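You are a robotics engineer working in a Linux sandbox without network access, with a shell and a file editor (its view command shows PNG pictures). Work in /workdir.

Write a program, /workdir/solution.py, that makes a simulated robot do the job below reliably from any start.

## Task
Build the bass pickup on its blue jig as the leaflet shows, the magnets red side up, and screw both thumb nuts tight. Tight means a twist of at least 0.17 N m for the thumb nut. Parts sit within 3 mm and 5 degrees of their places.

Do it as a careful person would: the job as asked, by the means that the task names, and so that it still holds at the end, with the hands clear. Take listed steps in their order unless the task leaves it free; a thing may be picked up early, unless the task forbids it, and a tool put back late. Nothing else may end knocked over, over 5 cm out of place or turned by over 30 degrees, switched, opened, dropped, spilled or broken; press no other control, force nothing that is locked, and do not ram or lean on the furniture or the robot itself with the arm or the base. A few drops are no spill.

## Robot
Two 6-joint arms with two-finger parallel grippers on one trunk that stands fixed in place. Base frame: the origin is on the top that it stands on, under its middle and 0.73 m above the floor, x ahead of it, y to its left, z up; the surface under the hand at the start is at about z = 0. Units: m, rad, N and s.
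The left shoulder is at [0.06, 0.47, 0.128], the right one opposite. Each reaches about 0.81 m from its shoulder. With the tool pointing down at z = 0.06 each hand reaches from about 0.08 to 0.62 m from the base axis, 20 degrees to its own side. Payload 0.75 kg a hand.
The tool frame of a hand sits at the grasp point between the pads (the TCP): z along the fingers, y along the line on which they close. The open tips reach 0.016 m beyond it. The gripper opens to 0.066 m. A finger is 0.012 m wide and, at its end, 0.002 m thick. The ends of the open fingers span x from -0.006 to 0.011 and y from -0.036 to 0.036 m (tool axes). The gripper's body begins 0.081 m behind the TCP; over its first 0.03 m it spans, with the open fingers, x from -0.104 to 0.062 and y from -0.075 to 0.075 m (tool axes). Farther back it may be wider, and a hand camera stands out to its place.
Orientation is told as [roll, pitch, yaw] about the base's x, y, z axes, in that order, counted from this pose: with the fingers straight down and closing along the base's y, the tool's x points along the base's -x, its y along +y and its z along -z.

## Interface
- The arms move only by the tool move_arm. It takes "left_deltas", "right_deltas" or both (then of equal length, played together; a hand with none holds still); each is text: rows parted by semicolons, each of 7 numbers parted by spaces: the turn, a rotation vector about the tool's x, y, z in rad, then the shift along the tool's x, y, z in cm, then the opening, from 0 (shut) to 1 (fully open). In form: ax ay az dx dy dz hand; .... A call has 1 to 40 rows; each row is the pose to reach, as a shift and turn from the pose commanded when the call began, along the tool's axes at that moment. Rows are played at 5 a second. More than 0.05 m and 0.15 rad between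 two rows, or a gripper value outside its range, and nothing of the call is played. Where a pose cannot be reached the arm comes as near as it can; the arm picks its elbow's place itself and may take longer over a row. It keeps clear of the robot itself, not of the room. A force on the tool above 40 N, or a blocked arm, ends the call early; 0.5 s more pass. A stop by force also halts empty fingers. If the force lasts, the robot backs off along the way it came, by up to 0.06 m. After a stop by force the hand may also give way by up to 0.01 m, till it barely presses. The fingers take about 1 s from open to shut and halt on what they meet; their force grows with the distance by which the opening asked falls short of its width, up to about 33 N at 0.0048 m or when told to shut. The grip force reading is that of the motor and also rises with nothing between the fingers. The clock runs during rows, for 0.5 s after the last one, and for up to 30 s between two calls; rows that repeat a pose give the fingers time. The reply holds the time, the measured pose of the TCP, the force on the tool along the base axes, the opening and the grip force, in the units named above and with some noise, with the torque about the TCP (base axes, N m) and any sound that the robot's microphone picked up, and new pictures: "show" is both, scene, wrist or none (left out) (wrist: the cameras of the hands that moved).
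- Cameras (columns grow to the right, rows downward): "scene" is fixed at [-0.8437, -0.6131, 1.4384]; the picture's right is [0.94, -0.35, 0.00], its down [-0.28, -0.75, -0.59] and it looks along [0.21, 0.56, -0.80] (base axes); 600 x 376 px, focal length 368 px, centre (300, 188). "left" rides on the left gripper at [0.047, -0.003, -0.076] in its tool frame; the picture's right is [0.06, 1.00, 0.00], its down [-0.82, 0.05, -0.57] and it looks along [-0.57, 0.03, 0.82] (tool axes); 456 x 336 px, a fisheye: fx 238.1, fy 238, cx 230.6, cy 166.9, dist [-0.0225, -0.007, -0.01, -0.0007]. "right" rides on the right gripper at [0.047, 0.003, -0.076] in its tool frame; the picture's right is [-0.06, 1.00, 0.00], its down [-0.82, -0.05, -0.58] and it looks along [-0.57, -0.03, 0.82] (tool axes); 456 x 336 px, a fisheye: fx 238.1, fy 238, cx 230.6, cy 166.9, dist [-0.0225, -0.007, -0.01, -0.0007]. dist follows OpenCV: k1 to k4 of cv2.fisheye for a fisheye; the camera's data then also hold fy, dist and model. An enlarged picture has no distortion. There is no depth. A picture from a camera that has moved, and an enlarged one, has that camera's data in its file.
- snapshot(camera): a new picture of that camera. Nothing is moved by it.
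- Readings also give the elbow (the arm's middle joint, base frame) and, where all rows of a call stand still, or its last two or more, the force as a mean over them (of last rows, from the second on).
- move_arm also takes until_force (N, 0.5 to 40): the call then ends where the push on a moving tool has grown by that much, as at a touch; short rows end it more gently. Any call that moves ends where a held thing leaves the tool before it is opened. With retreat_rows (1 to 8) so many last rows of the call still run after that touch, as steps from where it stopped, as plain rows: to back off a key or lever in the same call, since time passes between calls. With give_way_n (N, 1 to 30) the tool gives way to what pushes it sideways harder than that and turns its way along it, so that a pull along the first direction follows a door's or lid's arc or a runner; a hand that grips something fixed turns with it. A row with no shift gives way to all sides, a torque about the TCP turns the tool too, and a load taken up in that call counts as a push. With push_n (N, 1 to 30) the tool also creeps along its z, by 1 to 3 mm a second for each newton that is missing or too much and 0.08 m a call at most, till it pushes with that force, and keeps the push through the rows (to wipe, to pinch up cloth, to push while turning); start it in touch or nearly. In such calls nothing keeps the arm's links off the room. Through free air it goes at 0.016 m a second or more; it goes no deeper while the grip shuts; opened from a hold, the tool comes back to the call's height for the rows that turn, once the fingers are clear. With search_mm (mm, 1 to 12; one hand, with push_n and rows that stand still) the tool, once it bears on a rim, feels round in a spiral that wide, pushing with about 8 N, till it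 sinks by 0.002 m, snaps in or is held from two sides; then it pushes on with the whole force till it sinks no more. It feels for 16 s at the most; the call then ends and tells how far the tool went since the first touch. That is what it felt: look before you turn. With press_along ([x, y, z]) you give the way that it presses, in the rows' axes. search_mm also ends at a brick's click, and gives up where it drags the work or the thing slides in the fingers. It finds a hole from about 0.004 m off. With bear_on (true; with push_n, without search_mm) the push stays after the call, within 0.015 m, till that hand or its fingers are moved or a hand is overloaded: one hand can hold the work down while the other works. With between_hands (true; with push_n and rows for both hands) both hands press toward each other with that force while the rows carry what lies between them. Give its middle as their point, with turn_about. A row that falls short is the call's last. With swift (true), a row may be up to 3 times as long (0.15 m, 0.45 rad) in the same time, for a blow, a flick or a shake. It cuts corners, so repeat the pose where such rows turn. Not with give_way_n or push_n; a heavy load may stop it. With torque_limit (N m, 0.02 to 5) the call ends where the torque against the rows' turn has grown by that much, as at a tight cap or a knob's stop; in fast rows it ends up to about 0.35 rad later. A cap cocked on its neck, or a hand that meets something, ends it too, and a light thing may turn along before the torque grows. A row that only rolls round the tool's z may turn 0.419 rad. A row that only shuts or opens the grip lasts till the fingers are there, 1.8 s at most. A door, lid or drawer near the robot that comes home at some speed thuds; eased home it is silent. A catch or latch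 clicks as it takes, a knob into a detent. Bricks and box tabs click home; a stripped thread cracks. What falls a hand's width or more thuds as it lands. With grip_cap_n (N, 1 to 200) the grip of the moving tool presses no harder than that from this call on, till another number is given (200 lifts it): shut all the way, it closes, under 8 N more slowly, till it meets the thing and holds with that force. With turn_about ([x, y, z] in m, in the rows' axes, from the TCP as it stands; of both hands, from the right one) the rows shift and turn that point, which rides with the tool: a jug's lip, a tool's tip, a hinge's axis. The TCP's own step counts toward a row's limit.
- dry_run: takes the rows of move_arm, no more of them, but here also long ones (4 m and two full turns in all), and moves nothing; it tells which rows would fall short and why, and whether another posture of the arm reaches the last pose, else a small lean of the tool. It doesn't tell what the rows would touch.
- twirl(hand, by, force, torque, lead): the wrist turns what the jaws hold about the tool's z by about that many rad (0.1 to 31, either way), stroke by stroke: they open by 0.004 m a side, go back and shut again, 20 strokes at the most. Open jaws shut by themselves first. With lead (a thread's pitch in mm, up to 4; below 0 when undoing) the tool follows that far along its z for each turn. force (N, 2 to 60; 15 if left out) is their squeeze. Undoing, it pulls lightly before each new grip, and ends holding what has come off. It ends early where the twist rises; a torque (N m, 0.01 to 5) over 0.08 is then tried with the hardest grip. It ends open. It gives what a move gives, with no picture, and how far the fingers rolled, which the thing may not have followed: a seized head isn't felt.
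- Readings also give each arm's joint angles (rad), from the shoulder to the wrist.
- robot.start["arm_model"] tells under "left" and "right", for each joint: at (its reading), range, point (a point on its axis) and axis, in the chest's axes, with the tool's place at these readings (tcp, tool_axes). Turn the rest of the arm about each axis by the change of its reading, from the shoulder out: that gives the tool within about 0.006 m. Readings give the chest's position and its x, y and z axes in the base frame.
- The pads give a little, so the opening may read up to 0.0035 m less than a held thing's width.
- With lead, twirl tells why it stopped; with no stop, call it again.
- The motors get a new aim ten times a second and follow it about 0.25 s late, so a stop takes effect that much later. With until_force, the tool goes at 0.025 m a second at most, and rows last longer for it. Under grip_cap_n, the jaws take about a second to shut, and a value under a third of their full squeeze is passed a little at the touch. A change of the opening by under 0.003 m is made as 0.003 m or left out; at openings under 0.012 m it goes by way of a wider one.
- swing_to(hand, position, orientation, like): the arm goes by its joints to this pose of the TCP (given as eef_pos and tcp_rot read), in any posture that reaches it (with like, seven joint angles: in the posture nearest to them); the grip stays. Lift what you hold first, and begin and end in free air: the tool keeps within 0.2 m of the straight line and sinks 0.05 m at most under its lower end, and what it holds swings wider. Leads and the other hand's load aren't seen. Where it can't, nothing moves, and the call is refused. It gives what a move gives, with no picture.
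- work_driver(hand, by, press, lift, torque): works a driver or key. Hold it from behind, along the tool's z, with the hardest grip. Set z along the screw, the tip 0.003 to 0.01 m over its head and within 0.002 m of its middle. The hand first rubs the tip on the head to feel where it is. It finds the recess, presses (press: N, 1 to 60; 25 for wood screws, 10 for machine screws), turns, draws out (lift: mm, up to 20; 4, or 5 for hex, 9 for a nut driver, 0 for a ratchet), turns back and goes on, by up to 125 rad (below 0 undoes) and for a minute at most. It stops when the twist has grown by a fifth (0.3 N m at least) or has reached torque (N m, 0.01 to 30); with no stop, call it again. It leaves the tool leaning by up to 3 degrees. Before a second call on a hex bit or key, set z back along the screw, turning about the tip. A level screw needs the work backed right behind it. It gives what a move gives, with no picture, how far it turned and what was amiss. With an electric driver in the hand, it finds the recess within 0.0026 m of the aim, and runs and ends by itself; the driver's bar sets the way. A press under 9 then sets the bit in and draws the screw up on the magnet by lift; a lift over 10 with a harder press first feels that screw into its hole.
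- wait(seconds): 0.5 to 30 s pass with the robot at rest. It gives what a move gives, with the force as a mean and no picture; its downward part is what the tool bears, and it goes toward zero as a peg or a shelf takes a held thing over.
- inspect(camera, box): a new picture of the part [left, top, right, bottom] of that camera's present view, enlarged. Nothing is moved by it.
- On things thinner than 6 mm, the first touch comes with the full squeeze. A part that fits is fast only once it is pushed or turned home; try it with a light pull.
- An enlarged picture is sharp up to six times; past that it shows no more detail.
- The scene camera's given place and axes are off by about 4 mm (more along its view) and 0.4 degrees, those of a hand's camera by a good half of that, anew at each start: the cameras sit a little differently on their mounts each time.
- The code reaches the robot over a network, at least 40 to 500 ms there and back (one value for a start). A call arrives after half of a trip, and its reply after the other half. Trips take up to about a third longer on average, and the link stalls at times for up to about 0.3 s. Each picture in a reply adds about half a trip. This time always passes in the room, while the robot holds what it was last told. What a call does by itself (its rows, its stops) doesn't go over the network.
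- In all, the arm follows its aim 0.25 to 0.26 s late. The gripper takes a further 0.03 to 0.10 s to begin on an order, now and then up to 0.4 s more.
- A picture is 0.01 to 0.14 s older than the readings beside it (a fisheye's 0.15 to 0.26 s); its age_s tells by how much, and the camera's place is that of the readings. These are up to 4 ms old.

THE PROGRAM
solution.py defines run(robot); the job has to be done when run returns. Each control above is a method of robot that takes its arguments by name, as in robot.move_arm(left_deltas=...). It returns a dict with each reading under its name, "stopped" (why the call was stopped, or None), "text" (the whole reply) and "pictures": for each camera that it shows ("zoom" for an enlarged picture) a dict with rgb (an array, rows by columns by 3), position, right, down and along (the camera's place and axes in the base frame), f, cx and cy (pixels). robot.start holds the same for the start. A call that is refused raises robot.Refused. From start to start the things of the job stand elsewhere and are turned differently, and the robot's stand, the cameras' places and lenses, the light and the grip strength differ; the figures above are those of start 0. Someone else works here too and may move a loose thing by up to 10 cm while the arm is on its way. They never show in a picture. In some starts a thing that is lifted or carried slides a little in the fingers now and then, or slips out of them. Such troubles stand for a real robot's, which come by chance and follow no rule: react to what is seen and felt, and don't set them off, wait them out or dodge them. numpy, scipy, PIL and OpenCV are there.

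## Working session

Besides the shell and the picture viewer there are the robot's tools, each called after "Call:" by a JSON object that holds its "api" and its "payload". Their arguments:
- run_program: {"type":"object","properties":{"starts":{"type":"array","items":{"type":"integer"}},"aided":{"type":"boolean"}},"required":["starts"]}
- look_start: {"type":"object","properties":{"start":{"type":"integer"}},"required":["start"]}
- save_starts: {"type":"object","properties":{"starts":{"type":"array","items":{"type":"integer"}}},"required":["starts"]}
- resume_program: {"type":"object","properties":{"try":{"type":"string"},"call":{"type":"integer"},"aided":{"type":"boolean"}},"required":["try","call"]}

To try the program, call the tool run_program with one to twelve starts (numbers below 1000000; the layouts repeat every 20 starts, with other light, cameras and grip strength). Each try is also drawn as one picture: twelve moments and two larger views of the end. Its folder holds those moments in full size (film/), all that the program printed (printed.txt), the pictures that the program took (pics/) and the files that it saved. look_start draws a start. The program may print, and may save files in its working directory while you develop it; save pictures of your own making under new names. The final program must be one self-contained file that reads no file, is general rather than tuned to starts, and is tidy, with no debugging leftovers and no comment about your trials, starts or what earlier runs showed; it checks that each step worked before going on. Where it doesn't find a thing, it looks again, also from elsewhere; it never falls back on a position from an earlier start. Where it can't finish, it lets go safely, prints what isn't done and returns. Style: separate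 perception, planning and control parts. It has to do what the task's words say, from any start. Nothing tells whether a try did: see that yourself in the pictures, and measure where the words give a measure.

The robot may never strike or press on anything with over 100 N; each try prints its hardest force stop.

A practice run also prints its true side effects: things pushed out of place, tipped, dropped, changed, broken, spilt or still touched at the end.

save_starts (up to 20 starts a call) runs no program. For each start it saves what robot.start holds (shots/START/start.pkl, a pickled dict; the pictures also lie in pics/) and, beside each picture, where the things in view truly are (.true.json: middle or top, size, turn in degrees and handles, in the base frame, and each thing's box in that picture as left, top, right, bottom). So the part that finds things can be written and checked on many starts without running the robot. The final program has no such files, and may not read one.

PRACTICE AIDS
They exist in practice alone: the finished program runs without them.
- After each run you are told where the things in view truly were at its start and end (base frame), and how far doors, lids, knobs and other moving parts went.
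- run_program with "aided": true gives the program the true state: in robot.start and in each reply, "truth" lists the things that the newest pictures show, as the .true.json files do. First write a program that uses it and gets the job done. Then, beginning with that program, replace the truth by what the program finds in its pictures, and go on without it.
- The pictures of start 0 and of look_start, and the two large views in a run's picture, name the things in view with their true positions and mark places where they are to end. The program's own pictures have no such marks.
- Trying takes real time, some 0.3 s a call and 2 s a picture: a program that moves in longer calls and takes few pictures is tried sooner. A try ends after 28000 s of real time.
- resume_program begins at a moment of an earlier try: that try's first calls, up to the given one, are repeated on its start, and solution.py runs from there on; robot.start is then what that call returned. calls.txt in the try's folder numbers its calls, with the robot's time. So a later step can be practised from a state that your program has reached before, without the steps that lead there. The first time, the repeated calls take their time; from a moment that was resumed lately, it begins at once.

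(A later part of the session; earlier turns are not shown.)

```bash
cd /workdir; cat src/70_job.py
```

```text
# ======================================================================================
# The job
# ======================================================================================

class Fitting:
    """A held part on its way into its seat. Heights count from where it is to sit."""

    ABOVE = 3 * MM      # how high over its guide the part is lined up

    def __init__(self, arm, scout, move):
        self.arm, self.scout, self.move, self.seat = arm, scout, move, move.seat
        self.jig = scout.bench.jig
        self.offset = inverse(self.jig) @ move.place.pose
        self.aside = self.seat.aside if move.place.drop else 0.0

    def look(self, *spans):
        """Measures the part and its seat, more widely while one is unclear; tells whether the seat showed."""
        for span in spans:
            jig, self.arm.load = self.scout.sight_fit(self.arm, self.seat, self.jig, span)
            self.jig = jig.pose
            if min(jig.score, self.arm.load.score) > Scout.SURE:
                break
        return jig.score > Scout.CLEAR

    def tool_at(self, height, aside=0.0):
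        return self.jig @ shift(0, aside, height) @ self.offset @ inverse(self.arm.load.pose)

    def part_on_jig(self):
        return inverse(self.jig) @ self.arm.tool @ self.arm.load.pose

    def height(self):
        return self.part_on_jig()[2, 3] - self.offset[2, 3]

    def feet(self):
        """The points that enter first, in the part's frame."""
        shape = self.seat.shape
        half = 0.0 if shape.is_round else 0.85 * shape.corners[:, 0].max()
        return np.array([(x, 0, 0) for x in (-half, half)]) + shape.middle + self.offset[2, :3] * (shape.lowest(np.eye(4)) - shape.middle[2])

    def miss(self):
        """How far the part's worse end is beside its guide."""
        return np.hypot(*(carry(self.part_on_jig(), self.feet()) - carry(self.offset, self.feet()))[:, :2].T).max()

    def lowest_height(self):
        """The height at which the part is home or the fingers can follow no farther."""
        planned = self.move.place.drop + (self.offset @ self.move.grasp.tool)[2, 3]
        return max(self.seat.thread, planned - (self.offset @ inverse(self.arm.load.pose))[2, 3])

    def is_down(self):
        say("  in", self.height() * 1e3, self.lowest_height() * 1e3, self.miss() * 1e3)  # dev
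        return self.height() < self.lowest_height() + 1.5 * MM

    def end_heights(self):
        return (carry(self.part_on_jig(), self.feet()) - carry(self.offset, self.feet()))[:, 2]

    def has_entered(self):
        """Whether both of the part's ends are in their guides."""
        return self.end_heights().max() < self.seat.entry - 2 * MM

    def sits(self):
        """Whether the lowered part is in its guide: not beside it, and not hung up by one end."""
        if self.seat.shape.is_round:
            return self.miss() < 7.5 * MM
        self.look(5 * MM)
        say("  sits", self.miss() * 1e3, self.end_heights() * 1e3, self.part_on_jig()[2, 0] / DEG)  # dev
        return self.miss() < 3.5 * MM and abs(self.part_on_jig()[2, 0]) < 4.5 * DEG

    def line_up(self):
        """Brings the part just above its guide, so that the shoulder alone can lower it in; tells whether it is there."""
        arm, entry = self.arm, self.seat.entry
        if self.end_heights().min() < entry - 1 * MM:
            arm.straight(raised(arm.tool, entry + self.ABOVE - self.end_heights().min()), 5 * MM)
        arm.straight(self.tool_at(entry + self.ABOVE + 1 * MM, self.aside), 5 * MM, free=self.height() > entry)
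        self.look(1.5 * MM, 5 * MM)
        q = arm.linkage.joints_for(self.tool_at(entry))
        if q is not None:
            above = arm.linkage.true_tool(q + arm.shoulder_turn(self.ABOVE))
            foot = carry(arm.load.pose, self.feet().mean(axis=0))
            arm.settle(above, foot, 0.7 * MM, 1.8 * MM, 0.45 * MM / self.seat.shape.radius, 7)
        return self.miss() < (1.3 if self.aside else 2.0) * MM and self.height() < entry + self.ABOVE + 4 * MM

    def lower(self):
        """Lowers the part, feeling for the way where it is held up; tells whether it went in."""
        arm = self.arm
        arm.dip(self.height() - max(self.lowest_height() - 2 * MM, self.seat.entry - 5 * MM))
        for _ in range(6):
            before = self.height()
            if not self.is_down():
                arm.straight(raised(arm.tool, -min(12 * MM, before - self.lowest_height() + 5 * MM)), 4 * MM)
            if not self.is_down() and self.height() > before - 7 * MM:
                arm.feel_in(-self.jig[:3, 2], 3 * MM, 5)
                if not self.is_down():
                    self.look(5 * MM)
                    if not self.has_entered() or self.height() > before - 1 * MM:
                        return False
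            if self.is_down():
                return self.sits()
        return False

    def lower_beside(self):
        """Lowers the part till a finger almost touches its neighbour; tells whether it will drop in from there."""
        for _ in range(3):
            excess = self.height() - self.lowest_height()
            if abs(excess) > 0.9 * MM:
                self.arm.dip(excess)
        self.look(1.5 * MM, 5 * MM)
        return self.is_down() and self.height() > self.lowest_height() - 2 * MM and self.miss() < 1.25 * MM

    def set_in(self):
        """One try at getting the part into its guide."""
        return self.line_up() and (self.lower_beside() if self.aside else self.lower())

    def let_go(self):
        if self.aside:
            self.arm.let_go(self.move.grasp.width + 3 * MM, pressing=False)
        else:
            self.arm.let_go(self.move.place.opening)


class Screwing:
    """A thumb nut on its stud, run down in long strokes of the wrist and tightened in short ones."""

    OPENING = 36 * MM
    DEPTH = 8 * MM      # how far the fingers reach down the nut's head
    SNUG = 0.08         # N m
    # Torque limit (N m) and pace (rad a row) of the tightening strokes. Fingers that slip pass on more at a higher pace.
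    STROKES = ((0.24, 0.2), (0.24, 0.2), (0.24, 0.25), (0.24, 0.3), (0.22, 0.3), (0.21, 0.35), (0.2, 0.4), (0.19, 0.4))

    def __init__(self, crew, scout, fitting):
        self.crew, self.scout, self.arm = crew, scout, fitting.arm
        self.seat_height = carry(fitting.jig, fitting.seat.offset[:3, 3])[2]
        self.nut = level(fitting.jig @ shift(z=fitting.seat.thread) @ fitting.seat.offset)
        self.arm.load = None
        self.found = self.snug = self.tight = False
        self.posture = None

    def screw_down(self):
        """Takes the nut as far as it goes; on a second call the hand first comes back to it."""
        if self.posture is not None:
            self.crew.travel(self.arm, self.posture, self.OPENING)
        self.snug = self.snug or self._run_down()
        self.tight = self.snug and self._tighten()
        self.arm.let_go(self.OPENING)
        self.posture = self.arm.q

    def _take_hold(self, roll_back, offset):
        """Lets go, turns the hand back and grips the nut anew, so far off the wrist's axis."""
        arm = self.arm
        (arm.let_go if arm.tool[2, 2] > -np.cos(7 * DEG) else arm.relax)(self.OPENING)
        arm.roll(-roll_back, 0.4)
        for _ in range(3):
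            self.nut = self.scout.sight_nut(arm, self.nut)
            target = (shift(*self.nut[:3, 3]) @ rot_z(heading(arm.tool) + np.pi) @ pose(TOOL_DOWN)
                      @ shift(-offset, 0, self.DEPTH - FINGERTIP[2]))
            if gap(arm.tool, target) > 10 * MM:
                arm.straight(raised(target, self.DEPTH + 5 * MM), 7 * MM, free=True)
                arm.straight(target, 5 * MM, free=True)
                continue
            arm.settle(target, FINGERTIP, 0.9 * MM, 1.1 * MM, 0.2, 4)
            arm.grip(0)
            self.found = arm.holds(TWIRLING_GRASP.width)
            if self.found:
                break
            arm.grip(self.OPENING)
        return self.found

    def _run_down(self):
        """Turns the nut till it bears on the cover; where it binds early, it is turned back first."""
        arm = self.arm
        for _ in range(14):
            if not self._take_hold(2 * np.pi, 0.4 * MM):
                return False
            if not arm.roll(2 * np.pi, 0.35, torque_limit=self.SNUG):
                stopped_by_torque = arm.met_torque()
                arm.ease()
                if stopped_by_torque and self.nut[2, 3] - self.seat_height < 3 * MM:
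                    return True
                arm.roll(-np.pi, 0.35)
        return False

    def _tighten(self):
        """Twists the nut, held near the middle of the pads, till the wrist has met the torque twice."""
        arm, met = self.arm, 0
        for limit, pace in self.STROKES:
            if met == 2 or not self._take_hold(1.1, 2.3 * MM):
                break
            q0 = arm.q[5]  # dev
            arm.roll(0.9, pace, torque_limit=limit)
            say("  TWIST", limit, arm.met_torque(), (arm.q[5] - q0) / DEG, arm.reply[arm.side + "_wrist_torque"][2], arm.reply[arm.side + "_grip_force"], nut_yaws())  # dev
            met += arm.met_torque()
            arm.ease()
        return met > 0


class Builder:
    """Fills the seats in the leaflet's order, checking each step and trying anew where one fails."""

    ATTEMPTS = 14       # moves and searches for one seat
    MOST_ATTEMPTS = 45  # and for all of them

    def __init__(self, robot):
        self.crew = Crew(robot)
        self.bench, self.planner = self.crew.bench, self.crew.planner
        self.scout = Scout(self.crew)
        self.move = None
        self.screwings = []

    def prepare(self):
        self.scout.calibrate()
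        self.scout.survey([FRAME, COVER, PLATE, COIL, MAGNET, NUT, POLE])

    def empty_seats(self):
        return [seat for seat in SEATS if seat not in self.bench.built]

    def assemble(self):
        attempts = Counter()
        while self.empty_seats():
            seat = self.empty_seats()[0]
            checkpoint(self)  # dev
            if attempts[seat] == self.ATTEMPTS or attempts.total() == self.MOST_ATTEMPTS:
                raise Failure("the %s did not go in" % seat.shape.name)
            self.planner.unrest = 0.1 * attempts[seat]
            attempts[seat] += 1
            try:
                self._work_on(seat)
            except Exception as trouble:    # a refused call or a fit gone wrong is one more failed attempt
                print("A step for the %s failed: %r" % (seat.shape.name, trouble))
                say(_tb.format_exc())  # dev
            self._empty_hands()
            wanted = {seat.shape for seat in self.empty_seats()}
            self.bench.loose = [part for part in self.bench.loose if part.shape in wanted]

    def retighten(self):
        """Goes over the nuts again, since tightening the second one eases the first."""
        for screwing in self.screwings:
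            if screwing is self.screwings[0] or not screwing.tight:
                screwing.screw_down()
        if not all(screwing.tight for screwing in self.screwings):
            raise Failure("a thumb nut could not be shown to be tight")

    def finish(self):
        self._empty_hands()
        for arm in self.crew.arms.values():
            self.crew.park(arm)

    def _work_on(self, seat):
        """Moves a part into the seat or nearer to it; where none can be taken, looks again."""
        parts = self.scout.candidates(seat.shape)
        for part in parts:
            self.move = move = self.planner.plan(part, seat)
            if move:
                say("MOVE", seat.shape.name, SEATS.index(seat), part.middle * 1e3, describe(self, move))  # dev
                arm = self.crew.arms[move.linkage]
                if self._pick(arm, part):
                    return self._build_in(arm) if move.seat else self._set_down(arm, move.place)
                return None
        say("  NO PLAN", [(part.middle * 1e3, tilt(part.pose) / DEG) for part in parts])  # dev
        return self.scout.look_again(parts[0]) if parts else None

    # ---- taking and putting down ----

    def _pick(self, arm, part):
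        """Looks at the part from close by, takes it and lifts it."""
        shape, grasp, pick = part.shape, self.move.grasp, self.move.pick
        if not self.crew.travel(arm, arm.linkage.joints_for(pick.pose @ grasp.tool @ shift(z=-STANDOFF)), pick.opening):
            return False
        found = self.scout.sight_part(arm, part, pick.pose)
        if found is None:
            self.scout.look_again(part)
            return False
        part.pose, part.score = self.bench.grounded(shape, found.pose), found.score
        change = difference(pick.pose, part.pose)
        if np.linalg.norm(change[:3]) > 6 * MM or np.linalg.norm(change[3:]) > 8 * DEG:
            return False
        if not self._close_on(arm, found.pose @ grasp.tool, 0.1 if shape.is_round else 0.02):
            self.scout.doubt(part)
            return False
        self.bench.loose.remove(part)
        arm.load = Thing(shape, inverse(grasp.tool))
        arm.straight(raised(arm.tool, self.bench.lift_for(part)), 7 * MM)
        return self._still_holds(arm)

    def _close_on(self, arm, target, yaw_tolerance):
        """Takes the fingers to the target and shuts them; they draw back unless they hold the part."""
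        above = target @ shift(z=-7 * MM)
        arm.straight(above, free=True)
        arm.settle(above, FINGERTIP, 1.2 * MM, 2 * MM, yaw_tolerance, 4)
        arm.straight(target, 5 * MM)
        arm.settle(target, FINGERTIP, 0.9 * MM, 0.7 * MM, yaw_tolerance, 5)
        if gap(arm.tool @ shift(*FINGERTIP), target @ shift(*FINGERTIP)) < 2.5 * MM:
            if self.move.grasp in SKIMMING_GRASPS:
                arm.dip(2.5 * MM)
            arm.grip(0)
            say("  gripped", arm.width * 1e3, arm.reply[arm.side + "_grip_force"], difference(target, arm.tool) * 1e3)  # dev
            if arm.holds(self.move.grasp.width):
                return True
            arm.grip(self.move.pick.opening)
        arm.straight(target @ shift(z=-STANDOFF))
        return False

    def _still_holds(self, arm):
        """Whether the part is still in the hand; if not, it is looked for below."""
        if arm.holds(self.move.grasp.width):
            return True
        say("  LOST", arm.width * 1e3)  # dev
        shape, arm.load = arm.load.shape, None
        self.scout.search_around(shape, carry(arm.tool, FINGERTIP), 0.11, self.bench.safe_height())
        return False

    def _carry(self, arm, tool):
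        for _ in range(3):
            arrived = self.crew.travel(arm, arm.linkage.joints_for(tool))
            if not self._still_holds(arm):
                return False
            if arrived:
                break
        return True

    def _set_down(self, arm, stance):
        """Stands the held part on the bench."""
        shape = arm.load.shape
        if not self._carry(arm, raised(stance.pose @ self.move.grasp.tool, 12 * MM)):
            return
        view = arm.look_at(carry(arm.tool @ arm.load.pose, shape.corners), 8 * MM)
        held = self.scout.sight_held(view, arm.load, 5 * MM, []).pose
        show(view, self.scout.last_held)  # dev
        above = raised(stance.pose @ inverse(held), 4 * MM)
        arm.straight(above, 5 * MM, free=True)
        arm.settle(above, held[:3, 3], 3 * MM, 1.5 * MM, 0.1, 3)
        for _ in range(4):
            height = arm.tool[2, 3]
            arm.dip(2.5 * MM)
            if height - arm.tool[2, 3] < 1.2 * MM and shape.lowest(arm.tool @ held) < shape.lowest(stance.pose) + 2.5 * MM:
                break
        say("  set down", (arm.tool @ held)[:3, 3] * 1e3, stance.pose[:3, 3] * 1e3)  # dev
        self.bench.loose.append(Thing(shape, self.bench.grounded(shape, shape.squared(arm.tool @ held))))
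        arm.let_go(stance.opening)

    def _empty_hands(self):
        """Puts a part that is still held back where it was taken."""
        for arm in self.crew.arms.values():
            if arm.load:
                arm.straight(raised(arm.tool, self.bench.lift_for(Thing(arm.load.shape, arm.tool @ arm.load.pose))), 5 * MM)
                self._set_down(arm, self.move.pick)

    # ---- building in ----

    def _build_in(self, arm):
        """Carries the held part to its seat, sets it in and checks that it sits there."""
        seat, fitting = self.move.seat, Fitting(arm, self.scout, self.move)
        for searched in (False, True):
            if not self._carry(arm, fitting.tool_at(seat.entry + HOVER, fitting.aside)):
                return
            if fitting.look(5 * MM, 10 * MM) or searched:
                break
            self.scout.find_jig(arm)
            fitting.jig = self.bench.jig
        for _ in range(7):
            went_in = fitting.set_in()
            if not self._still_holds(arm):
                return
            if went_in:
                self.bench.place_jig(fitting.jig)
                self.bench.built.append(seat)
                return self._screw_on(fitting) if seat.thread else self._leave_in(fitting)

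    def _leave_in(self, fitting):
        """Lets the part go and checks it; after the last of its kind, checks them all."""
        fitting.let_go()
        kind = [seat for seat in SEATS if seat.shape is fitting.seat.shape]
        complete = all(seat in self.bench.built for seat in kind)
        self.scout.check(fitting.arm, kind if complete else [fitting.seat], fitting.jig)

    def _screw_on(self, fitting):
        screwing = Screwing(self.crew, self.scout, fitting)
        screwing.screw_down()
        if screwing.found or screwing.snug:
            self.screwings.append(screwing)
        else:
            self.bench.built.remove(fitting.seat)
            self.scout.search_around(NUT, screwing.nut[:3, 3], 0.09, self.bench.safe_height())


def run(robot):
    builder = Builder(robot)
    try:
        builder.prepare()
        builder.assemble()
        builder.retighten()
    except (Failure, robot.Refused) as trouble:
        print("Not finished: %s. Not built in: %s." % (trouble, ", ".join(seat.shape.name for seat in builder.empty_seats()) or "nothing"))
    builder.finish()
```

```bash
cd /workdir; cat src/60_scout.py
```

```text
# ======================================================================================
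# Finding things with the hand cameras
# ======================================================================================

class Failure(Exception):
    """The job cannot go on."""


class Scout:
    """Calibrates the arms and keeps the bench's list of things up to date."""

    SURVEY_BOX = (130, 0, 330, 170)
    FINGER_BOX = (150, 100, 310, 240)
    # Views for the calibration: distance, and yaw and pitch of the left hand (the right one mirrors it).
    LANDMARK_VIEWS = ((0.2, 0, 0.3), (0.21, 1.3, 0), (0.26, -0.6, -0.3), (0.18, -1.57, 0), (0.26, -1.57, 0.35), (0.2, -2.9, 0))
    JIG_VIEWS = ((0.22, -2.6, 0), (0.2, -1.57, -0.15), (0.22, -0.6, -0.3))
    FAINT, LIKELY, CLEAR, SURE, PLAIN = 0.33, 0.38, 0.45, 0.55, 0.64    # scores of sightings
    # The scores needed from close by: broad parts also fit in part, a coil one hole off; a nut's rim is knurled.
    NEEDED = {PLATE: 0.73, FRAME: 0.73, COIL: 0.73, COVER: 0.65, NUT: 0.48}
    STAGGERS = (0.05, -0.05, 0.0)   # by how much the stations shift when a survey is repeated

    def __init__(self, crew):
        self.crew, self.bench, self.planner = crew, crew.bench, crew.planner
        self.letdowns = []
        self.surveys = Counter()

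    # ---- calibration ----

    def calibrate(self):
        """Each arm views its fingers, a flat landmark on its side and the jig from several postures."""
        calibration = Calibration(list(self.crew.arms))
        for arm, landmark in zip(self.crew.arms.values(), (FRAME, HOLDER)):
            self._view_landmark(calibration, arm, landmark, self.LANDMARK_VIEWS)
            view = arm.photograph(self.FINGER_BOX)
            calibration.add(view, acquire(view, fingers(view.width), view.tool, 8 * MM))
            self._view_landmark(calibration, arm, JIG, self.JIG_VIEWS)
        self.bench.place_jig(calibration.places[JIG])
        self.bench.fixed = [Thing(HOLDER, calibration.places[HOLDER])]
        say("calibrated", [(s.name, m[:3, 3] * 1e3) for s, m in calibration.places.items()], [k.errors * 1e3 for k in self.crew.arms])  # dev

    def _view_landmark(self, calibration, arm, shape, stances):
        """Adds the views to the calibration; starts over if they do not agree, as when the thing was moved."""
        side = np.sign(arm.linkage.shoulder[1])
        for x, y in ((0.3, 0.0), (0.36, 0.06), (0.26, -0.06), (0.33, 0.12)):
            kept = len(calibration.records)
            known = shape in calibration.places
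            if not known:
                m = self._spot(arm, shape, (x, side * (y + (0.06 if shape is JIG else 0.21))))
                if m is None:
                    continue
                calibration.places[shape] = m
            for distance, yaw, pitch in stances:
                m = calibration.places[shape]
                if self.crew.travel(arm, self.planner.viewpoint(arm.linkage, m[:3, 3], distance, side * yaw, pitch), 0.04):
                    view = arm.look_at(carry(m, shape.corners), 22 * MM)
                    found = self._fit_landmark(view, shape, m)
                    say(" landmark", shape.name, round(found.score, 2), difference(m, found.pose) * 1e3); show(view, found)  # dev
                    if found.score > 0.3:
                        calibration.add(view, found)
                        calibration.solve()
            if calibration.agreeing(kept) > len(stances) / 2:
                return
            del calibration.records[kept:]
            if not known:
                del calibration.places[shape]
        raise Failure("the %s was not found" % shape.name)

    def _spot(self, arm, shape, place):
        """A landmark's rough pose, from one wide picture around the place; None if it does not show."""
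        self.crew.travel(arm, self.planner.viewpoint(arm.linkage, np.r_[place, BOARD_TOP], 0.29, 0, row=85), 0.04)
        view = arm.photograph((100, 0, 360, 190))
        foot = np.r_[place, TOPS[shape] + shape.lowest(np.eye(4))]
        rough = search([view], shape, foot - (0.12, 0.14, 0), foot + (0.12, 0.14, 0), 4)
        found = max((self._fit_landmark(view, shape, level(s.pose)) for s in rough), key=lambda s: s.score, default=None)
        say(" spot", shape.name, [round(s.score, 2) for s in rough], found.score, found.pose[:3, 3] * 1e3); show(view, found)  # dev
        if found is None or found.score < 0.3:
            return None
        return raised(level(found.pose), TOPS[shape] - found.pose[2, 3])

    def find_jig(self, arm):
        """Finds the jig anew, in case it has been pushed or moved."""
        m = self._spot(arm, JIG, self.bench.jig[:2, 3])
        if m is not None:
            self.bench.place_jig(m)

    @staticmethod
    def _fit_landmark(view, shape, m):
        """Fits a level landmark, trying several distances since the camera's height is not yet known."""
        starts = [shift(*share * (view.eye - m[:3, 3])) @ m for share in (0, -0.05, 0.05)]
        spread = np.r_[[0.02] * 3, [0.02 if shape is JIG else 0.1] * 3]
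        return max((acquire(view, shape, start, 35 * MM, 0.14, spread=spread) for start in starts), key=lambda s: s.score)

    # ---- surveys ----

    def _views_of(self, stations, distance):
        """A picture from each station: a point on the board and the yaw to look at it with."""
        views = []
        for target, yaw in stations:
            target = np.r_[target, BOARD_TOP]
            nearest = self.crew.arm_for(target)
            for arm in sorted(self.crew.arms.values(), key=lambda arm: arm is not nearest):
                if self.crew.travel(arm, self.planner.viewpoint(arm.linkage, target, distance, yaw, row=85), arm.FULL_WIDTH):
                    views.append(arm.photograph(self.SURVEY_BOX))
                    break
        return views

    def survey(self, shapes, stagger=0.0, height=21 * MM):
        """Looks over the whole bench for the parts of these shapes that are not accounted for."""
        x, y = self.bench.board[:2, 3]
        columns = y + stagger + np.array([-0.35, -0.19, -0.03, 0.13, 0.29])
        stations = []
        for side in (columns[columns < 0], columns[columns >= 0][::-1]):
            facing = -np.sign(side[0]) * 3.0
            rows = [(x + dx + stagger / 3, column) for k, column in enumerate(side) for dx in (-0.08, 0.07)[::(-1) ** k]]
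            stations += [(target, 0.0) for target in rows] + [(target, facing) for target in rows[::-1]]
        views = self._views_of(stations, 0.29)
        for shape in shapes:
            self._take_stock(shape, views, np.array([0.08, y - 0.47, 0]), np.array([x + 0.2, y + 0.42, height]))
        if not self.bench.free_spots:
            self.bench.free_spots = free_spots(views, self.bench.board)

    def _views_around(self, place, span, height):
        """Views of a place from all round, and the corners of the box to search in them."""
        side = -np.sign(self.crew.arm_for(place).linkage.shoulder[1])
        views = self._views_of([(place[:2], side * yaw) for yaw in (-1.4, 0, 1.5, 3.0)], 0.15 + 1.2 * span)
        return views, np.r_[place[:2] - span, 0], np.r_[place[:2] + span, height]

    def search_around(self, shape, place, span, height=21 * MM):
        """Looks for a part around a place, and at the parts there that it may have pushed."""
        views, low, high = self._views_around(place, span, height)
        for part in [part for part in self.bench.loose if np.linalg.norm((part.middle - place)[:2]) < span + part.shape.radius / 2]:
            self.bench.loose.remove(part)
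            box = np.r_[part.middle[:2] - 20 * MM, 0], np.r_[part.middle[:2] + 20 * MM, max(21 * MM, part.shape.lowest(part.pose))]
            again = self._sightings(part.shape, part.shape.lies, 4, views, *box)
            self.bench.loose.append(again[0] if again and again[0].score > self.PLAIN else part)
        self._take_stock(shape, views, low, high)

    def _take_stock(self, shape, views, low, high):
        """Lists the missing parts of a shape that the views show; what is not plain gets a closer look first."""
        for lies in [[lie] for lie in shape.lies] if shape is POLE else [shape.lies]:
            missing = self._missing(shape)
            if missing <= 0:
                return
            sightings = self._sightings(shape, lies, 10 + 6 * missing, views, low, high)
            for found in itertools.islice(filter(self.bench.admits, sightings), missing + 3):
                if found.score < self.PLAIN:
                    found = self._look_closer(found, lies, high[2])
                if found:
                    self.bench.loose.append(found)
                if self._missing(shape) <= 0:
                    return

    def _look_closer(self, found, lies, height):
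        """A sighting as views from close by bear it out, or None."""
        shape = found.shape
        closer = self._sightings(shape, lies, 6, *self._views_around(found.middle, max(0.02, 0.6 * shape.radius), height))
        least = self.SURE if shape is POLE else self.CLEAR
        best = next((other for other in closer if other.score > least and self.bench.admits(other)), None)
        if best is None:
            self.doubt(found)
        return best

    def _sightings(self, shape, lies, count, views, low, high):
        """What may be parts of a shape in the box, the most trusted first."""
        stack = self.bench.stack()
        for view in views:
            view.others = stack + self.bench.fixed + self.bench.loose
        admits = partial(self.bench.admits, slack=0.07 * shape.radius)
        sightings = search(views, shape, low, high, count, lies, admits, stack if high[2] > JIG_TOP else [])
        sightings = [found for found in sightings if found.score > self.FAINT and self.bench.admits(found)]
        for found in sightings:
            found.score -= self._oddness(views, found)
            found.pose = self.bench.grounded(shape, shape.squared(right_way_up(views, found).pose, 8 * DEG))
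        say(" stock", shape.name, len(views), [(round(s.score, 2), *np.round(s.middle * 1e3).astype(int).tolist()) for s in sorted(sightings, key=self.trust, reverse=True)[:count // 6 + 2]])  # dev
        return sorted((found for found in sightings if found.score > self.FAINT), key=self.trust, reverse=True)

    def _oddness(self, views, found, listed_as=None):
        """What comes off the score of a sighting that floats, or that may be one of the wooden rests."""
        wooden = found.shape in (POLE, MAGNET) and yellowness(views, found) > 0.25
        return 0.3 * wooden + 0.15 * self.bench.floats(found, listed_as)

    def _missing(self, shape):
        """How many parts of a shape are neither built in nor surely found."""
        return (sum(seat.shape is shape and seat not in self.bench.built for seat in SEATS)
                - sum(self.trust(part) > self.SURE for part in self._listed(shape)))

    def _listed(self, shape):
        return [part for part in self.bench.loose if part.shape is shape]

    def trust(self, part):
        """A part's score, less what earlier failures at that place take off."""
        return part.score - 0.2 * self._letdowns_at(part)

    def _letdowns_at(self, part):
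        return sum(other.shape is part.shape and np.linalg.norm(other.middle - part.middle) < 6 * MM for other in self.letdowns)

    def candidates(self, shape):
        """The loose parts of a shape, after a survey if there is no likely one. Of those that are sure, the tilted
        and the ones near the trunk come first, as the later seats allow fewer grasps."""
        if all(self.trust(part) < self.LIKELY for part in self._listed(shape)) and self.surveys[shape] < len(self.STAGGERS):
            self.survey([shape], self.STAGGERS[self.surveys[shape]], self.bench.safe_height())
            self.surveys[shape] += 1
        return sorted(self._listed(shape),
                      key=lambda part: (-min(self.trust(part), self.SURE), part.middle[0] + abs(part.pose[2, 2])))

    def doubt(self, part):
        self.letdowns.append(Thing(part.shape, part.pose))

    def look_again(self, part):
        """Strikes a part that is not as listed; one that was surely there is looked for around its place."""
        self.bench.loose.remove(part)
        was_sure = self.trust(part) > self.SURE
        self.doubt(part)
        if was_sure:
            self.search_around(part.shape, part.middle, 0.11, max(21 * MM, part.middle[2]))

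    # ---- close looks ----

    def sight_part(self, arm, part, m):
        """A loose part as the hand sees it from close by, or None if it is not there."""
        shape = part.shape
        starts = [m] + [shape.turned(m, tip) for tip in shape.tips]
        view = arm.look_at(np.vstack([carry(start, shape.corners) for start in starts]), 8 * MM)
        view.others = self.bench.things(but=part)
        swing = 0.0 if shape.is_round and abs(m[2, 2]) > 0.9 else 0.07

        def attempt(start):
            return acquire(view, shape, start, 7 * MM, swing, spread=spread_at(start, 6 * MM, 3 * MM, 0.08, 0.1), blur=3.0)

        found = best_attempt(attempt, shape, m)
        flat = shape.squared(found.pose)
        if flat is not found.pose:
            flat = fit([view], shape, flat, spread_at(flat, 2 * MM, 2 * MM, 0.006, 0.05), 0.6 * MM)
            found = flat if flat.score > found.score - 0.1 else found
        if shape.doubles:
            found = right_way_up([view], found)
        say("  sight", shape.name, round(found.score, 2), found.count, difference(m, found.pose) * 1e3); show(view, found)  # dev
        if stands_up(found):
            found.score = max(found.score, (end_face(view, found.pose) or 0.0) - 0.1)
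        needed = self.NEEDED.get(shape, self.SURE)
        needed = max(min(needed, self.SURE), needed - 0.05 * self._letdowns_at(part)) + self._oddness([view], found, part)
        near = np.linalg.norm(found.middle - carry(m, shape.middle)) < 30 * MM
        return found if near and found.score > needed and found.count > 20 else None

    def sight_jig(self, view, seat, jig, screens, span):
        """The jig, judged by the part that guides this seat; it keeps the given pose if that does not show."""
        shape, offset = (JIG, np.eye(4)) if seat.guide is None else (seat.guide.shape, seat.guide.offset)
        view.others = self.bench.stack(jig, but=[seat.guide]) + screens
        spread = spread_at(jig, span, min(span / 2, 2.5 * MM), 0.005, 3 * max(span, 5 * MM))
        found = acquire(view, shape, jig @ offset, span, 12 * (span - 5 * MM) * (span > 5 * MM), spread=spread)
        say("  stack", shape.name, round(found.score, 2), found.count, difference(jig @ offset, found.pose) * 1e3)  # dev
        self.last = found  # dev
        return Thing(JIG, found.pose @ inverse(offset) if found.score > self.LIKELY else jig, found.score)

    def sight_held(self, view, load, span, screens):
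        """The part in the hand, in the tool's frame; it keeps the given pose if it does not show."""
        view.others = screens
        shape, m, axes = load.shape, view.tool @ load.pose, load.pose[:3, :3] ** 2
        pivot = 0.06 if shape.is_round else 30 * span
        spread = np.sqrt(np.r_[np.square([span, 0.5 * MM, span]) @ axes, np.square([0.03, pivot, 0.03]) @ axes])
        attempt = partial(acquire, view, shape, span=span, spread=spread)
        if shape.is_round:      # its tilt shows so faintly that it has to be clearly borne out
            pads = view.tool @ shift(*FINGERTIP - 3 * MM * UP)
            pivoted = (attempt(pads @ pitch @ inverse(pads) @ m) for pitch in pitches(-46, -36, -26, -16, -8, 8, 16, 26, 36, 46))
            found = clearly_best(attempt(m), pivoted)
        else:
            found = best_attempt(partial(attempt, swing=2 * pivot, axis=view.tool[:3, 1]), shape, m)
        say("  held", load.shape.name, round(found.score, 2), found.count, difference(m, found.pose) * 1e3)  # dev
        self.last_held = found  # dev
        return Thing(load.shape, inverse(view.tool) @ found.pose if found.score > self.LIKELY else load.pose, found.score)

    def sight_fit(self, arm, seat, jig, span):
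        """The jig and the held part in one picture, so that the arm's own errors drop out."""
        corners = carry(arm.tool @ arm.load.pose, seat.shape.corners)
        view = arm.look_at(np.vstack([corners, self._surroundings(seat, jig)]), 3 * MM + span)
        load = self.sight_held(view, arm.load, span, self.bench.stack(jig))
        found = self.sight_jig(view, seat, jig, [Thing(seat.shape, view.tool @ load.pose)], span)
        show(view, self.last, self.last_held)  # dev
        return found, load

    @staticmethod
    def _surroundings(seat, jig):
        """What a picture has to show for the seat's guide to be found in it."""
        if seat.guide is None:
            return carry(jig, JIG.corners[JIG.corners[:, 0] * seat.offset[0, 3] >= 0])
        return carry(jig @ seat.offset, block(max(25 * MM, seat.shape.radius), 14 * MM, 0, -3 * MM))

    def sight_nut(self, arm, m):
        """The nut on its stud; it keeps the pose that it was last seen at if it does not show."""
        view = arm.look_at(carry(m, NUT.corners), 8 * MM)
        view.others = [thing for thing in self.bench.stack() if thing.shape is not NUT]
        spread = spread_at(m, 2 * MM, 3 * MM, 0.01, 0.015)
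        found = max((acquire(view, NUT, raised(m, rise * MM), 3 * MM, spread=spread) for rise in (1, -1.5)), key=Sighting.support)
        say("  nut", round(found.score, 2), found.count, (found.pose - m)[:3, 3] * 1e3, "in tool", (inverse(arm.tool) @ found.pose)[:3, 3] * 1e3); show(view, found)  # dev
        return level(found.pose) if found.score > self.LIKELY else m

    # ---- checks of what has been built ----

    def check(self, arm, seats, jig):
        """Checks that the seats hold their parts, from more sides where in doubt. A seat that does not
        counts as empty again, and its part is looked for."""
        seen = {seat: [] for seat in seats}
        for yaw in (None, 0.0, 1.57, -1.57, 0.8):
            if yaw is not None:
                middle = carry(jig, np.mean([seat.offset[:3, 3] for seat in seats], axis=0))
                self.crew.travel(arm, self.planner.viewpoint(arm.linkage, middle, 0.15, yaw), arm.FULL_WIDTH)
            view = arm.look_at(np.vstack([self._surroundings(seat, jig) for seat in seats]), 6 * MM)
            for seat in seats:
                seen[seat].append(self._sight_seated(view, seat, jig))
            seats = [seat for seat in seats if not self._bear_out(seen[seat], seat)]
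            if not seats:
                return
        for seat in seats:
            self.bench.built.remove(seat)
        for seat in seats:
            best = max(seen[seat], key=Sighting.support)
            if best.score > self.SURE and best.pose[2, 3] > 0:
                self.bench.loose.append(replace(best, pose=self.bench.jig @ seat.offset @ best.pose))
            else:
                self.search_around(seat.shape, carry(jig, seat.offset[:3, 3]), 0.07, self.bench.safe_height())

    def _sight_seated(self, view, seat, jig):
        """What shows in a seat or over it, with its pose in the seat's frame."""
        jig = self.sight_jig(view, seat, jig, [], 3 * MM).pose
        m = jig @ seat.offset
        sunk = 2 * MM * (seat.shape is MAGNET)      # the frame must not screen what lies flush in it
        view.others = self.bench.stack(raised(jig, -sunk), but=[seat])
        spread = spread_at(m, 0.6 * MM, 3 * MM, 0.03, 0.015)
        found = acquire(view, seat.shape, m, 1.5 * MM * (seat.shape.radius > 30 * MM), spread=spread, blur=1.0)
        if found.score < 0.8:
            higher = [fit([view], seat.shape, raised(m, rise), spread, 1.2 * MM) for rise in np.arange(2 * MM, seat.entry + 2 * MM, 2 * MM)]
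            found = max([found] + higher, key=Sighting.support)
        if seat.shape is MAGNET and redness([view], found.pose) <= 0:
            found.score = 0.0
        say("  seated", seat.shape.name, round(found.score, 2), found.count, difference(m, found.pose) * 1e3, SEATS.index(seat)); show(view, self.last, found)  # dev
        return replace(found, pose=inverse(m) @ found.pose)

    def _bear_out(self, sightings, seat):
        """Whether one good sighting or two fair ones show a part at home in its seat."""
        scores = [found.score for found in sightings
                  if found.count > 12 and np.hypot(*found.pose[:2, 3]) < 2.5 * MM and tilt(found.pose) < 3 * DEG
                  and abs(found.pose[2, 3]) < min(2.2 * MM, 0.4 * seat.entry)]
        return sum(2 if score > 0.72 else score > 0.6 for score in scores) >= 2
```

```bash
cd /workdir; cat src/00_head.py src/10_parts.py
```

```text
"""Builds the bass pickup on its jig with two soft arms and their hand cameras.

The file has five parts: geometry, part models, perception, planning and control,
followed by the job itself. Poses are 4 x 4 matrices in the base frame, lengths in m.
"""
import itertools
import time
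from collections import Counter
from dataclasses import dataclass, replace
from functools import cached_property, lru_cache, partial

import cv2
import numpy as np
from scipy.optimize import least_squares
from scipy.spatial import ConvexHull
from scipy.spatial.transform import Rotation

cv2.setNumThreads(1)

# ======================================================================================
# Geometry
# ======================================================================================

MM = 1e-3
DEG = np.pi / 180
UP = np.array([0.0, 0.0, 1.0])
TOOL_DOWN = np.diag([-1.0, 1.0, -1.0])


def pose(rotation=None, position=(0, 0, 0)):
    m = np.eye(4)
    if rotation is not None:
        m[:3, :3] = rotation
    m[:3, 3] = position
    return m


def shift(x=0.0, y=0.0, z=0.0):
    return pose(None, (x, y, z))


def turn(rotvec):
    return pose(cv2.Rodrigues(np.array(rotvec, float))[0])


def rot_x(angle):
    return turn((angle, 0, 0))


def rot_y(angle):
    return turn((0, angle, 0))


def rot_z(angle):
    return turn((0, 0, angle))


def inverse(m):
    return pose(m[:3, :3].T, -m[:3, :3].T @ m[:3, 3])


def nudge(six):
    """The pose with this shift and rotation vector."""
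    return pose(turn(six[3:6])[:3, :3], six[:3])


def rotvec_of(m):
    return Rotation.from_matrix(m[:3, :3]).as_rotvec()


def difference(a, b):
    """The shift and rotation vector that lead from a to b, along a's axes."""
    step = inverse(a) @ b
    return np.r_[step[:3, 3], rotvec_of(step)]


def carry(m, points):
    return np.asarray(points) @ m[:3, :3].T + m[:3, 3]


def unit(v):
    return v / (np.linalg.norm(v, axis=-1, keepdims=True) + 1e-12)


def heading(m):
    return np.arctan2(m[1, 0], m[0, 0])


def tilt(m):
    return np.arccos(np.clip(m[2, 2], -1, 1))


def wrap(angle):
    return (angle + np.pi) % (2 * np.pi) - np.pi


def level(m):
    """The upright pose with the same place and heading."""
    return shift(*m[:3, 3]) @ rot_z(heading(m))


def gap(a, b):
    return np.linalg.norm(a[:3, 3] - b[:3, 3])


def raised(m, height):
    return shift(z=height) @ m


def angle_about(axis, a, b):
    """The turn about the axis that takes direction a to direction b."""
    return np.arctan2(axis @ np.cross(a, b), a @ b - (a @ axis) * (b @ axis))

# ======================================================================================
# Part models. A part's origin is the middle of its top face, x runs along its length.
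# ======================================================================================

BOARD_TOP, HOLDER_TOP, JIG_TOP = 12 * MM, 20 * MM, 40 * MM
REST_HEIGHT = 8 * MM
STUD_X, STUD_TOP = 60 * MM, 27 * MM
POLE_X = np.array([-28.5, -9.5, 9.5, 28.5]) * MM
ROW_Y = 11.6 * MM
PEG_X = 39.5 * MM
SLOT_X = 19.5 * MM


def segment(a, b, contrast=0, rim=False, spacing=2 * MM):
    """Edge samples: point, tangent, contrast (1: the face on the left is the brighter one),
    and whether they show only as a rim against what lies behind the part."""
    a, b = np.array(a, float), np.array(b, float)
    count = max(3, round(np.linalg.norm(b - a) / spacing))
    share = (np.arange(count)[:, None] + 0.75) / (count + 0.5)
    return np.c_[a + share * (b - a), np.tile([*unit(b - a), contrast, rim], (count, 1))]


def rectangle(half_x, half_y, z, x=0.0, hole=False, **kind):
    corners = [(x + sx * half_x, sy * half_y, z) for sx, sy in ((-1, -1), (1, -1), (1, 1), (-1, 1))]
    corners = corners[::-1] if hole else corners
    return np.vstack([segment(a, b, **kind) for a, b in zip(corners, corners[1:] + corners[:1])])


def uprights(half_x, half_y, top, bottom, **kind):
    return np.vstack([segment((sx * half_x, sy * half_y, top), (sx * half_x, sy * half_y, bottom), **kind)
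                      for sx in (-1, 1) for sy in (-1, 1)])


def circle(x, y, z, radius, count=16, hole=False, contrast=0, rim=False):
    a = (np.arange(count) + 0.5) * 2 * np.pi / count
    way = -1 if hole else 1
    return np.c_[x + radius * np.cos(a), y + radius * np.sin(a), np.full(count, z),
                 -way * np.sin(a), way * np.cos(a), np.tile([0, contrast, rim], (count, 1))]


def block(half_x, half_y, top, bottom, x=0.0):
    """Corners of a box."""
    return np.array(list(itertools.product((x - half_x, x + half_x), (-half_y, half_y), (top, bottom))))


def drum(radius, top, bottom, x=0.0):
    """Corners of a prism that stands for a cylinder."""
    return np.vstack([circle(x, 0, z, radius)[:, :3] for z in (top, bottom)])


def bounding_planes(corners):
    """Rows (normal, offset) with normal . p + offset <= 0 inside the corners' hull."""
    return np.unique(np.round(ConvexHull(corners).equations, 7), axis=0)


def moved_planes(m, planes):
    return planes @ inverse(m)


def blocked(points, eye, planes, margin):
    """Which points the convex body, grown by the margin, hides from the eye."""
    at_point = points @ planes[:, :3].T + planes[:, 3] - margin
    at_eye = planes[:, :3] @ eye + planes[:, 3] - margin
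    with np.errstate(divide="ignore", invalid="ignore"):
        crossing = at_point / (at_point - at_eye)
    enter = np.where((at_point > 0) & (at_eye <= 0), crossing, 0.0).max(axis=1)
    leave = np.where((at_point <= 0) & (at_eye > 0), crossing, 1.0).min(axis=1)
    return (enter < leave) & ~((at_point > 0) & (at_eye > 0)).any(axis=1)


class Shape:
    """A thing as the cameras see it (edges, round flanks) and as fingers meet it (convex lumps).

    lies: the attitudes in which it is looked for; doubles: turns that leave it looking much the same;
    tips: small topplings and shifts that a first fit may miss; two_faced: it may go in either way up.
    """

    def __init__(self, name, edges, lumps, flanks=(), tone="colour", lies=(np.eye(4),), doubles=(), tips=(),
                 is_round=False, two_faced=False, middle=None):
        self.name = name
        self.edges = np.vstack(edges) if edges else None
        self.flanks = flanks
        self.lumps = lumps
        self.tone = tone
        self.lies, self.doubles, self.tips = lies, doubles, tips
        self.is_round, self.two_faced = is_round, two_faced
        self.solids = [bounding_planes(lump) for lump in lumps]
        self.corners = np.vstack(lumps)
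        self.middle = (self.corners.min(axis=0) + self.corners.max(axis=0)) / 2 if middle is None else np.array(middle)
        self.radius = np.linalg.norm(self.corners - self.middle, axis=1).max()

    def outline(self, eye):
        """The edges that can be seen from the eye, which is given in the part's frame."""
        edges = [self.edges]
        for x, radius, top, bottom in self.flanks:
            towards = eye[:2] - (x, 0)
            spread = np.arccos(min(1.0, radius / (np.linalg.norm(towards) + 1e-9)))
            if spread > 0.3:
                foreshortening = np.linalg.norm(eye - (x, 0, top)) / np.linalg.norm(towards)
                for side in (-1, 1):
                    a = np.arctan2(towards[1], towards[0]) + side * spread
                    px, py = x + radius * np.cos(a), radius * np.sin(a)
                    edges.append(segment((px, py, top), (px, py, bottom), spacing=0.6 * MM * max(2, foreshortening)))
        edges = np.vstack(edges)
        probes = edges[:, :3] + 3 * MM * edges[:, 7:] * unit(edges[:, :3] - eye)
        hidden = np.zeros(len(edges), bool)
        for planes in self.solids:
            hidden |= blocked(probes, eye, planes, -0.08 * MM)
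        return edges[~hidden]

    def turned(self, m, rotation):
        """The pose m after a turn about the part's middle, in its own axes."""
        return m @ shift(*self.middle) @ rotation @ shift(*-self.middle)

    def lowest(self, m):
        return carry(m, self.corners)[:, 2].min()

    def highest(self, m):
        return carry(m, self.corners)[:, 2].max()

    def twins(self, m):
        """The poses that cannot be told from m."""
        spins = np.array([0, np.pi])
        if self.is_round:
            spins = np.arange(24) * 15 * DEG + (np.arctan2(m[2, 1], m[2, 0]) if abs(m[2, 2]) < 0.999 else 0)
        flips = rolls(0, 180) if self.two_faced else rolls(0)
        return np.array([self.turned(m, rot_z(spin) @ flip) for flip in flips for spin in spins])

    def squared(self, m, slack=5 * DEG):
        """The pose m, laid flat on a face if it nearly is."""
        up = m[2, :3]
        flat = np.sign(up) * (np.abs(up) == np.abs(up).max())
        if self.is_round and not flat[2]:
            flat = unit(up * (1, 1, 0))
        if flat @ up < np.cos(slack):
            return m
        return self.turned(m, turn(np.cross(flat, up)))

    @cached_property
    def skin(self):
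        """Points along the lumps' edges, for clearance checks."""
        points = [self.corners, self.middle[None]]
        for lump in self.lumps:
            pairs = {tuple(sorted(pair)) for face in ConvexHull(lump).simplices for pair in itertools.combinations(face, 2)}
            for a, b in pairs:
                points.append(np.linspace(lump[a], lump[b], 2 + int(np.linalg.norm(lump[a] - lump[b]) / (4 * MM))))
        points = np.vstack(points)
        return points[np.unique(np.round(points / (2 * MM)), axis=0, return_index=True)[1]]


@dataclass(eq=False)
class Thing:
    """A shape at a pose. score: the share of its visible edges that the pictures bore out."""
    shape: Shape
    pose: np.ndarray
    score: float = 1.0

    @property
    def middle(self):
        return carry(self.pose, self.shape.middle)


def clearance(a, b):
    """About the gap between two things; below zero where they overlap."""
    apart = np.linalg.norm(a.middle - b.middle) - a.shape.radius - b.shape.radius
    if apart > 15 * MM:
        return apart
    relative = inverse(b.pose) @ a.pose
    return min((points @ planes[:, :3].T + planes[:, 3]).max(axis=1).min()
               for points, solids in ((carry(relative, a.shape.skin), b.shape.solids),
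                                      (carry(inverse(relative), b.shape.skin), a.shape.solids))
               for planes in solids)


def rolls(*degrees):
    return [rot_x(angle * DEG) for angle in degrees]


def pitches(*degrees):
    return [rot_y(angle * DEG) for angle in degrees]


def ear(side):
    """Edges of one of the cover's ears."""
    corners = np.array([(46.9 * side, -10, -13.5), (70 * side, -10, -13.5), (70 * side, 10, -13.5), (46.9 * side, 10, -13.5)])
    return np.vstack([segment(a, b) for a, b in zip(corners * MM, corners[1:] * MM)]
                     + [circle(side * STUD_X, 0, -13.5 * MM, 3.6 * MM, 12, True)])


JIG = Shape(
    "jig",
    [rectangle(85.1 * MM, 45.1 * MM, z * MM, contrast=1, rim=True, spacing=3 * MM) for z in (-2.8, -21.8)]
    + [circle(x, 0, 24.3 * MM, 3.1 * MM, 10, contrast=-1, rim=True) for x in (-STUD_X, STUD_X)],
    [np.vstack([block(85.1 * MM, 45.1 * MM, -2.8 * MM, -21.8 * MM), block(81.6 * MM, 41.6 * MM, 0, 0)])]
    + [drum(3 * MM, STUD_TOP, 0, x) for x in (-STUD_X, STUD_X)],
    [(x, 3.1 * MM, 23 * MM, 14 * MM) for x in (-STUD_X, STUD_X)], tone="blue", middle=(0, 0, 0))

HOLDER = Shape(
    "wooden holder",
    [rectangle(87.5 * MM, 42 * MM, 0, spacing=3 * MM)]
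    + [circle(x * MM, y * MM, 0, 5.25 * MM, 16, True, 1) for x in (-67.5, -22.5, 22.5, 67.5) for y in (-25, 25)],
    [block(87.5 * MM, 42 * MM, 0, -8 * MM)])

PROPPED = rolls(0, 18, -18) + pitches(11, -11)      # how a broad part may lie: flat, or with one side on something

PLATE = Shape(
    "baseplate",
    [rectangle(70 * MM, 25 * MM, 0, spacing=3 * MM)] + [circle(x, 0, 0, 3.35 * MM, 14, True) for x in (-STUD_X, STUD_X)],
    [block(70 * MM, 25 * MM, 0, -1.4 * MM)], lies=PROPPED, tips=rolls(10, -10) + pitches(5, -5), two_faced=True)

FRAME = Shape(
    "spacer frame",
    [rectangle(70 * MM, 25 * MM, 0, contrast=1, spacing=3 * MM)]
    + [circle(x, y, 0, 5.1 * MM, 16, True, 1) for x in POLE_X for y in (-ROW_Y, ROW_Y)]
    + [circle(x, y, 0, 2.2 * MM, 8, True, 1) for x in (-PEG_X, PEG_X) for y in (-ROW_Y, ROW_Y)]
    + [circle(x, 0, 0, 3.25 * MM, 12, True, 1) for x in (-STUD_X, STUD_X)]
    + [rectangle(17.35 * MM, 4.35 * MM, 0, x, True, contrast=1) for x in (-SLOT_X, SLOT_X)],
    [block(70 * MM, 25 * MM, 0, -8 * MM)], lies=PROPPED, tips=PLATE.tips, two_faced=True)

MAGNET = Shape(
    "bar magnet",
    [rectangle(16.35 * MM, 3.385 * MM, 0, contrast=1, spacing=1.2 * MM)]
    + [rectangle(16.8 * MM, 3.87 * MM, z, rim=True) for z in (-0.2 * MM, -7.8 * MM)],
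    [block(16.85 * MM, 3.85 * MM, 0, -7.8 * MM)], doubles=rolls(90, 180, 270), tips=pitches(13, -13))

COIL = Shape(
    "wound coil",
    [rectangle(44 * MM, 11 * MM, z * MM, spacing=3 * MM) for z in (0, -14)]
    + [rectangle(44 * MM, 11 * MM, z * MM, spacing=6 * MM) for z in (-1.5, -12.5)]
    + [rectangle(41.5 * MM, 10 * MM, z * MM, spacing=6 * MM) for z in (-1.5, -12.5)]
    + [uprights(41.5 * MM, 10 * MM, -1.5 * MM, -12.5 * MM)]
    + [circle(x, 0, z, 5.05 * MM, 16, True) for x in POLE_X for z in (0, -14 * MM)]
    + [circle(x, 0, z * MM, r * MM, 10) for x in (-PEG_X, PEG_X) for z, r in ((-17.1, 1.9), (-14.1, 1.95))],
    [block(41.5 * MM, 10 * MM, -1.5 * MM, -12.5 * MM)]
    + [block(44 * MM, 11 * MM, z * MM, (z - 1.5) * MM) for z in (0, -12.5)]
    + [drum(1.9 * MM, -14 * MM, -17.9 * MM, x) for x in (-PEG_X, PEG_X)],
    [(x, 1.9 * MM, -14.3 * MM, -17 * MM) for x in (-PEG_X, PEG_X)],
    lies=rolls(0, 20, -20, 40, -40, 90) + pitches(9, -9), doubles=rolls(180),
    tips=rolls(20, -20) + [shift(x=19 * MM), shift(x=-19 * MM)], middle=(0, 0, -7 * MM))

POLE = Shape(
    "pole piece",
    [circle(0, 0, z * MM, r * MM, 20) for z, r in ((0, 3.73), (-1.05, 4.72), (-23.95, 4.72), (-25, 3.73))],
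    [np.vstack([drum(3.73 * MM, 0, -25 * MM), drum(4.72 * MM, -1.05 * MM, -23.95 * MM)])],
    [(0, 4.72 * MM, -1.5 * MM, -23.5 * MM)], lies=rolls(0, 90), is_round=True, two_faced=True,
    tips=rolls(8, -8) + pitches(8, -8) + [shift(x * MM, y * MM) for x, y in ((3, 0), (-3, 0), (0, 3), (0, -3))])

COVER = Shape(
    "pickup cover",
    [rectangle(46.9 * MM, 25.4 * MM, z, spacing=3 * MM) for z in (0, -16 * MM)]
    + [circle(x, y, 0, 5.5 * MM, 16, True) for x in POLE_X for y in (-ROW_Y, ROW_Y)] + [ear(-1), ear(1)],
    [block(46.9 * MM, 25.4 * MM, 0, -16 * MM), block(70 * MM, 10 * MM, -13.5 * MM, -16 * MM)], lies=PROPPED, tips=PLATE.tips)

NUT = Shape(
    "thumb nut",
    [circle(0, 0, z * MM, 11.8 * MM, 30) for z in (-0.3, -9.5)]
    + [circle(0, 0, z * MM, 3.3 * MM, 16, True) for z in (0, -26)] + [circle(0, 0, -25.7 * MM, 6 * MM, 20)],
    [drum(11.8 * MM, 0, -9.5 * MM), drum(6 * MM, -9.5 * MM, -26 * MM)],
    [(0, 11.8 * MM, -1 * MM, -9 * MM), (0, 6 * MM, -11 * MM, -25 * MM)], lies=rolls(0, 70, 90, 180),
    tips=pitches(20, -20), is_round=True)

HAND = Shape("hand", [], [block(83 * MM, 75 * MM, -81 * MM, -115 * MM, -21 * MM),
                          block(21 * MM, 25 * MM, -62 * MM, -81 * MM, 50 * MM)])

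FINGERTIP = np.array([3.55, 0, 16.0]) * MM      # midway between the fingers' ends, in the tool frame


def finger_corner(width, side, near, outer, back):
    """A corner of a wedge finger's cross-section, so far back from its end."""
    x = 5.0 * MM + 0.19 * back if near else -5.0 * MM - 0.355 * back
    y = width / 2 - 0.1 * MM + 0.1 * back + outer * (1.7 * MM + 0.375 * back)
    return FINGERTIP + (x, side * y, -back)


def fingers(width):
    """Both fingers at this opening, in the tool frame."""
    return finger_pair(round(width, 4))


@lru_cache(maxsize=512)
def finger_pair(width):
    edges, lumps = [], []
    for side in (-1, 1):
        corner = partial(finger_corner, width, side)
        edges += [segment(corner(1, 0, 0), corner(0, 0, 0), spacing=0.8 * MM),
                  segment(corner(1, 0, 0), corner(1, 1, 0)),
                  segment(corner(0, 0, 0), corner(0, 0, 35 * MM), spacing=1.2 * MM),
                  segment(corner(1, 1, 0), corner(1, 1, 25 * MM), spacing=1.2 * MM)]
        lumps.append(np.array([corner(*c) for c in itertools.product((0, 1), (0, 1), (0, 75 * MM))]))
    return Shape("fingers", edges, lumps)


@dataclass(eq=False)
class Seat:
    """A part's place on the jig, and how it gets there.

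    entry: how high above its place it first meets its guide; catch: how far it has to be in
    before it may be let go; guide: the seat of the part that guides it, or None for the jig;
    thread: how much of the way it has to be screwed; aside: how far to the side it comes down,
    to pass a close neighbour.
    """
    shape: Shape
    offset: np.ndarray
    entry: float
    catch: float
    guide: "Seat" = None
    thread: float = 0.0
    aside: float = 0.0


def leaflet_order():
    plate = Seat(PLATE, shift(z=1.4 * MM), STUD_TOP, 18 * MM)
    frame = Seat(FRAME, shift(z=10.5 * MM), STUD_TOP - 2.5 * MM, 18 * MM)
    magnets = [Seat(MAGNET, shift(x, 0, 10.5 * MM), 8 * MM, 2.5 * MM, frame) for x in (-SLOT_X, SLOT_X)]
    coils = [Seat(COIL, shift(0, y, 24.5 * MM), 4 * MM, 0.5 * MM, frame, aside=0.3 * y) for y in (ROW_Y, -ROW_Y)]
    poles = [Seat(POLE, coil.offset @ shift(x, 0, 3 * MM), 22 * MM, 8 * MM, coil) for x in POLE_X for coil in coils]
    cover = Seat(COVER, shift(z=26.5 * MM), STUD_TOP - 10.5 * MM, 15 * MM)
    nuts = [Seat(NUT, shift(x, 0, 39 * MM), STUD_TOP - 13 * MM, 0, thread=5.5 * MM) for x in (-STUD_X, STUD_X)]
    return [plate, frame, *magnets, *coils, *poles, cover, *nuts]


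SEATS = leaflet_order()
```

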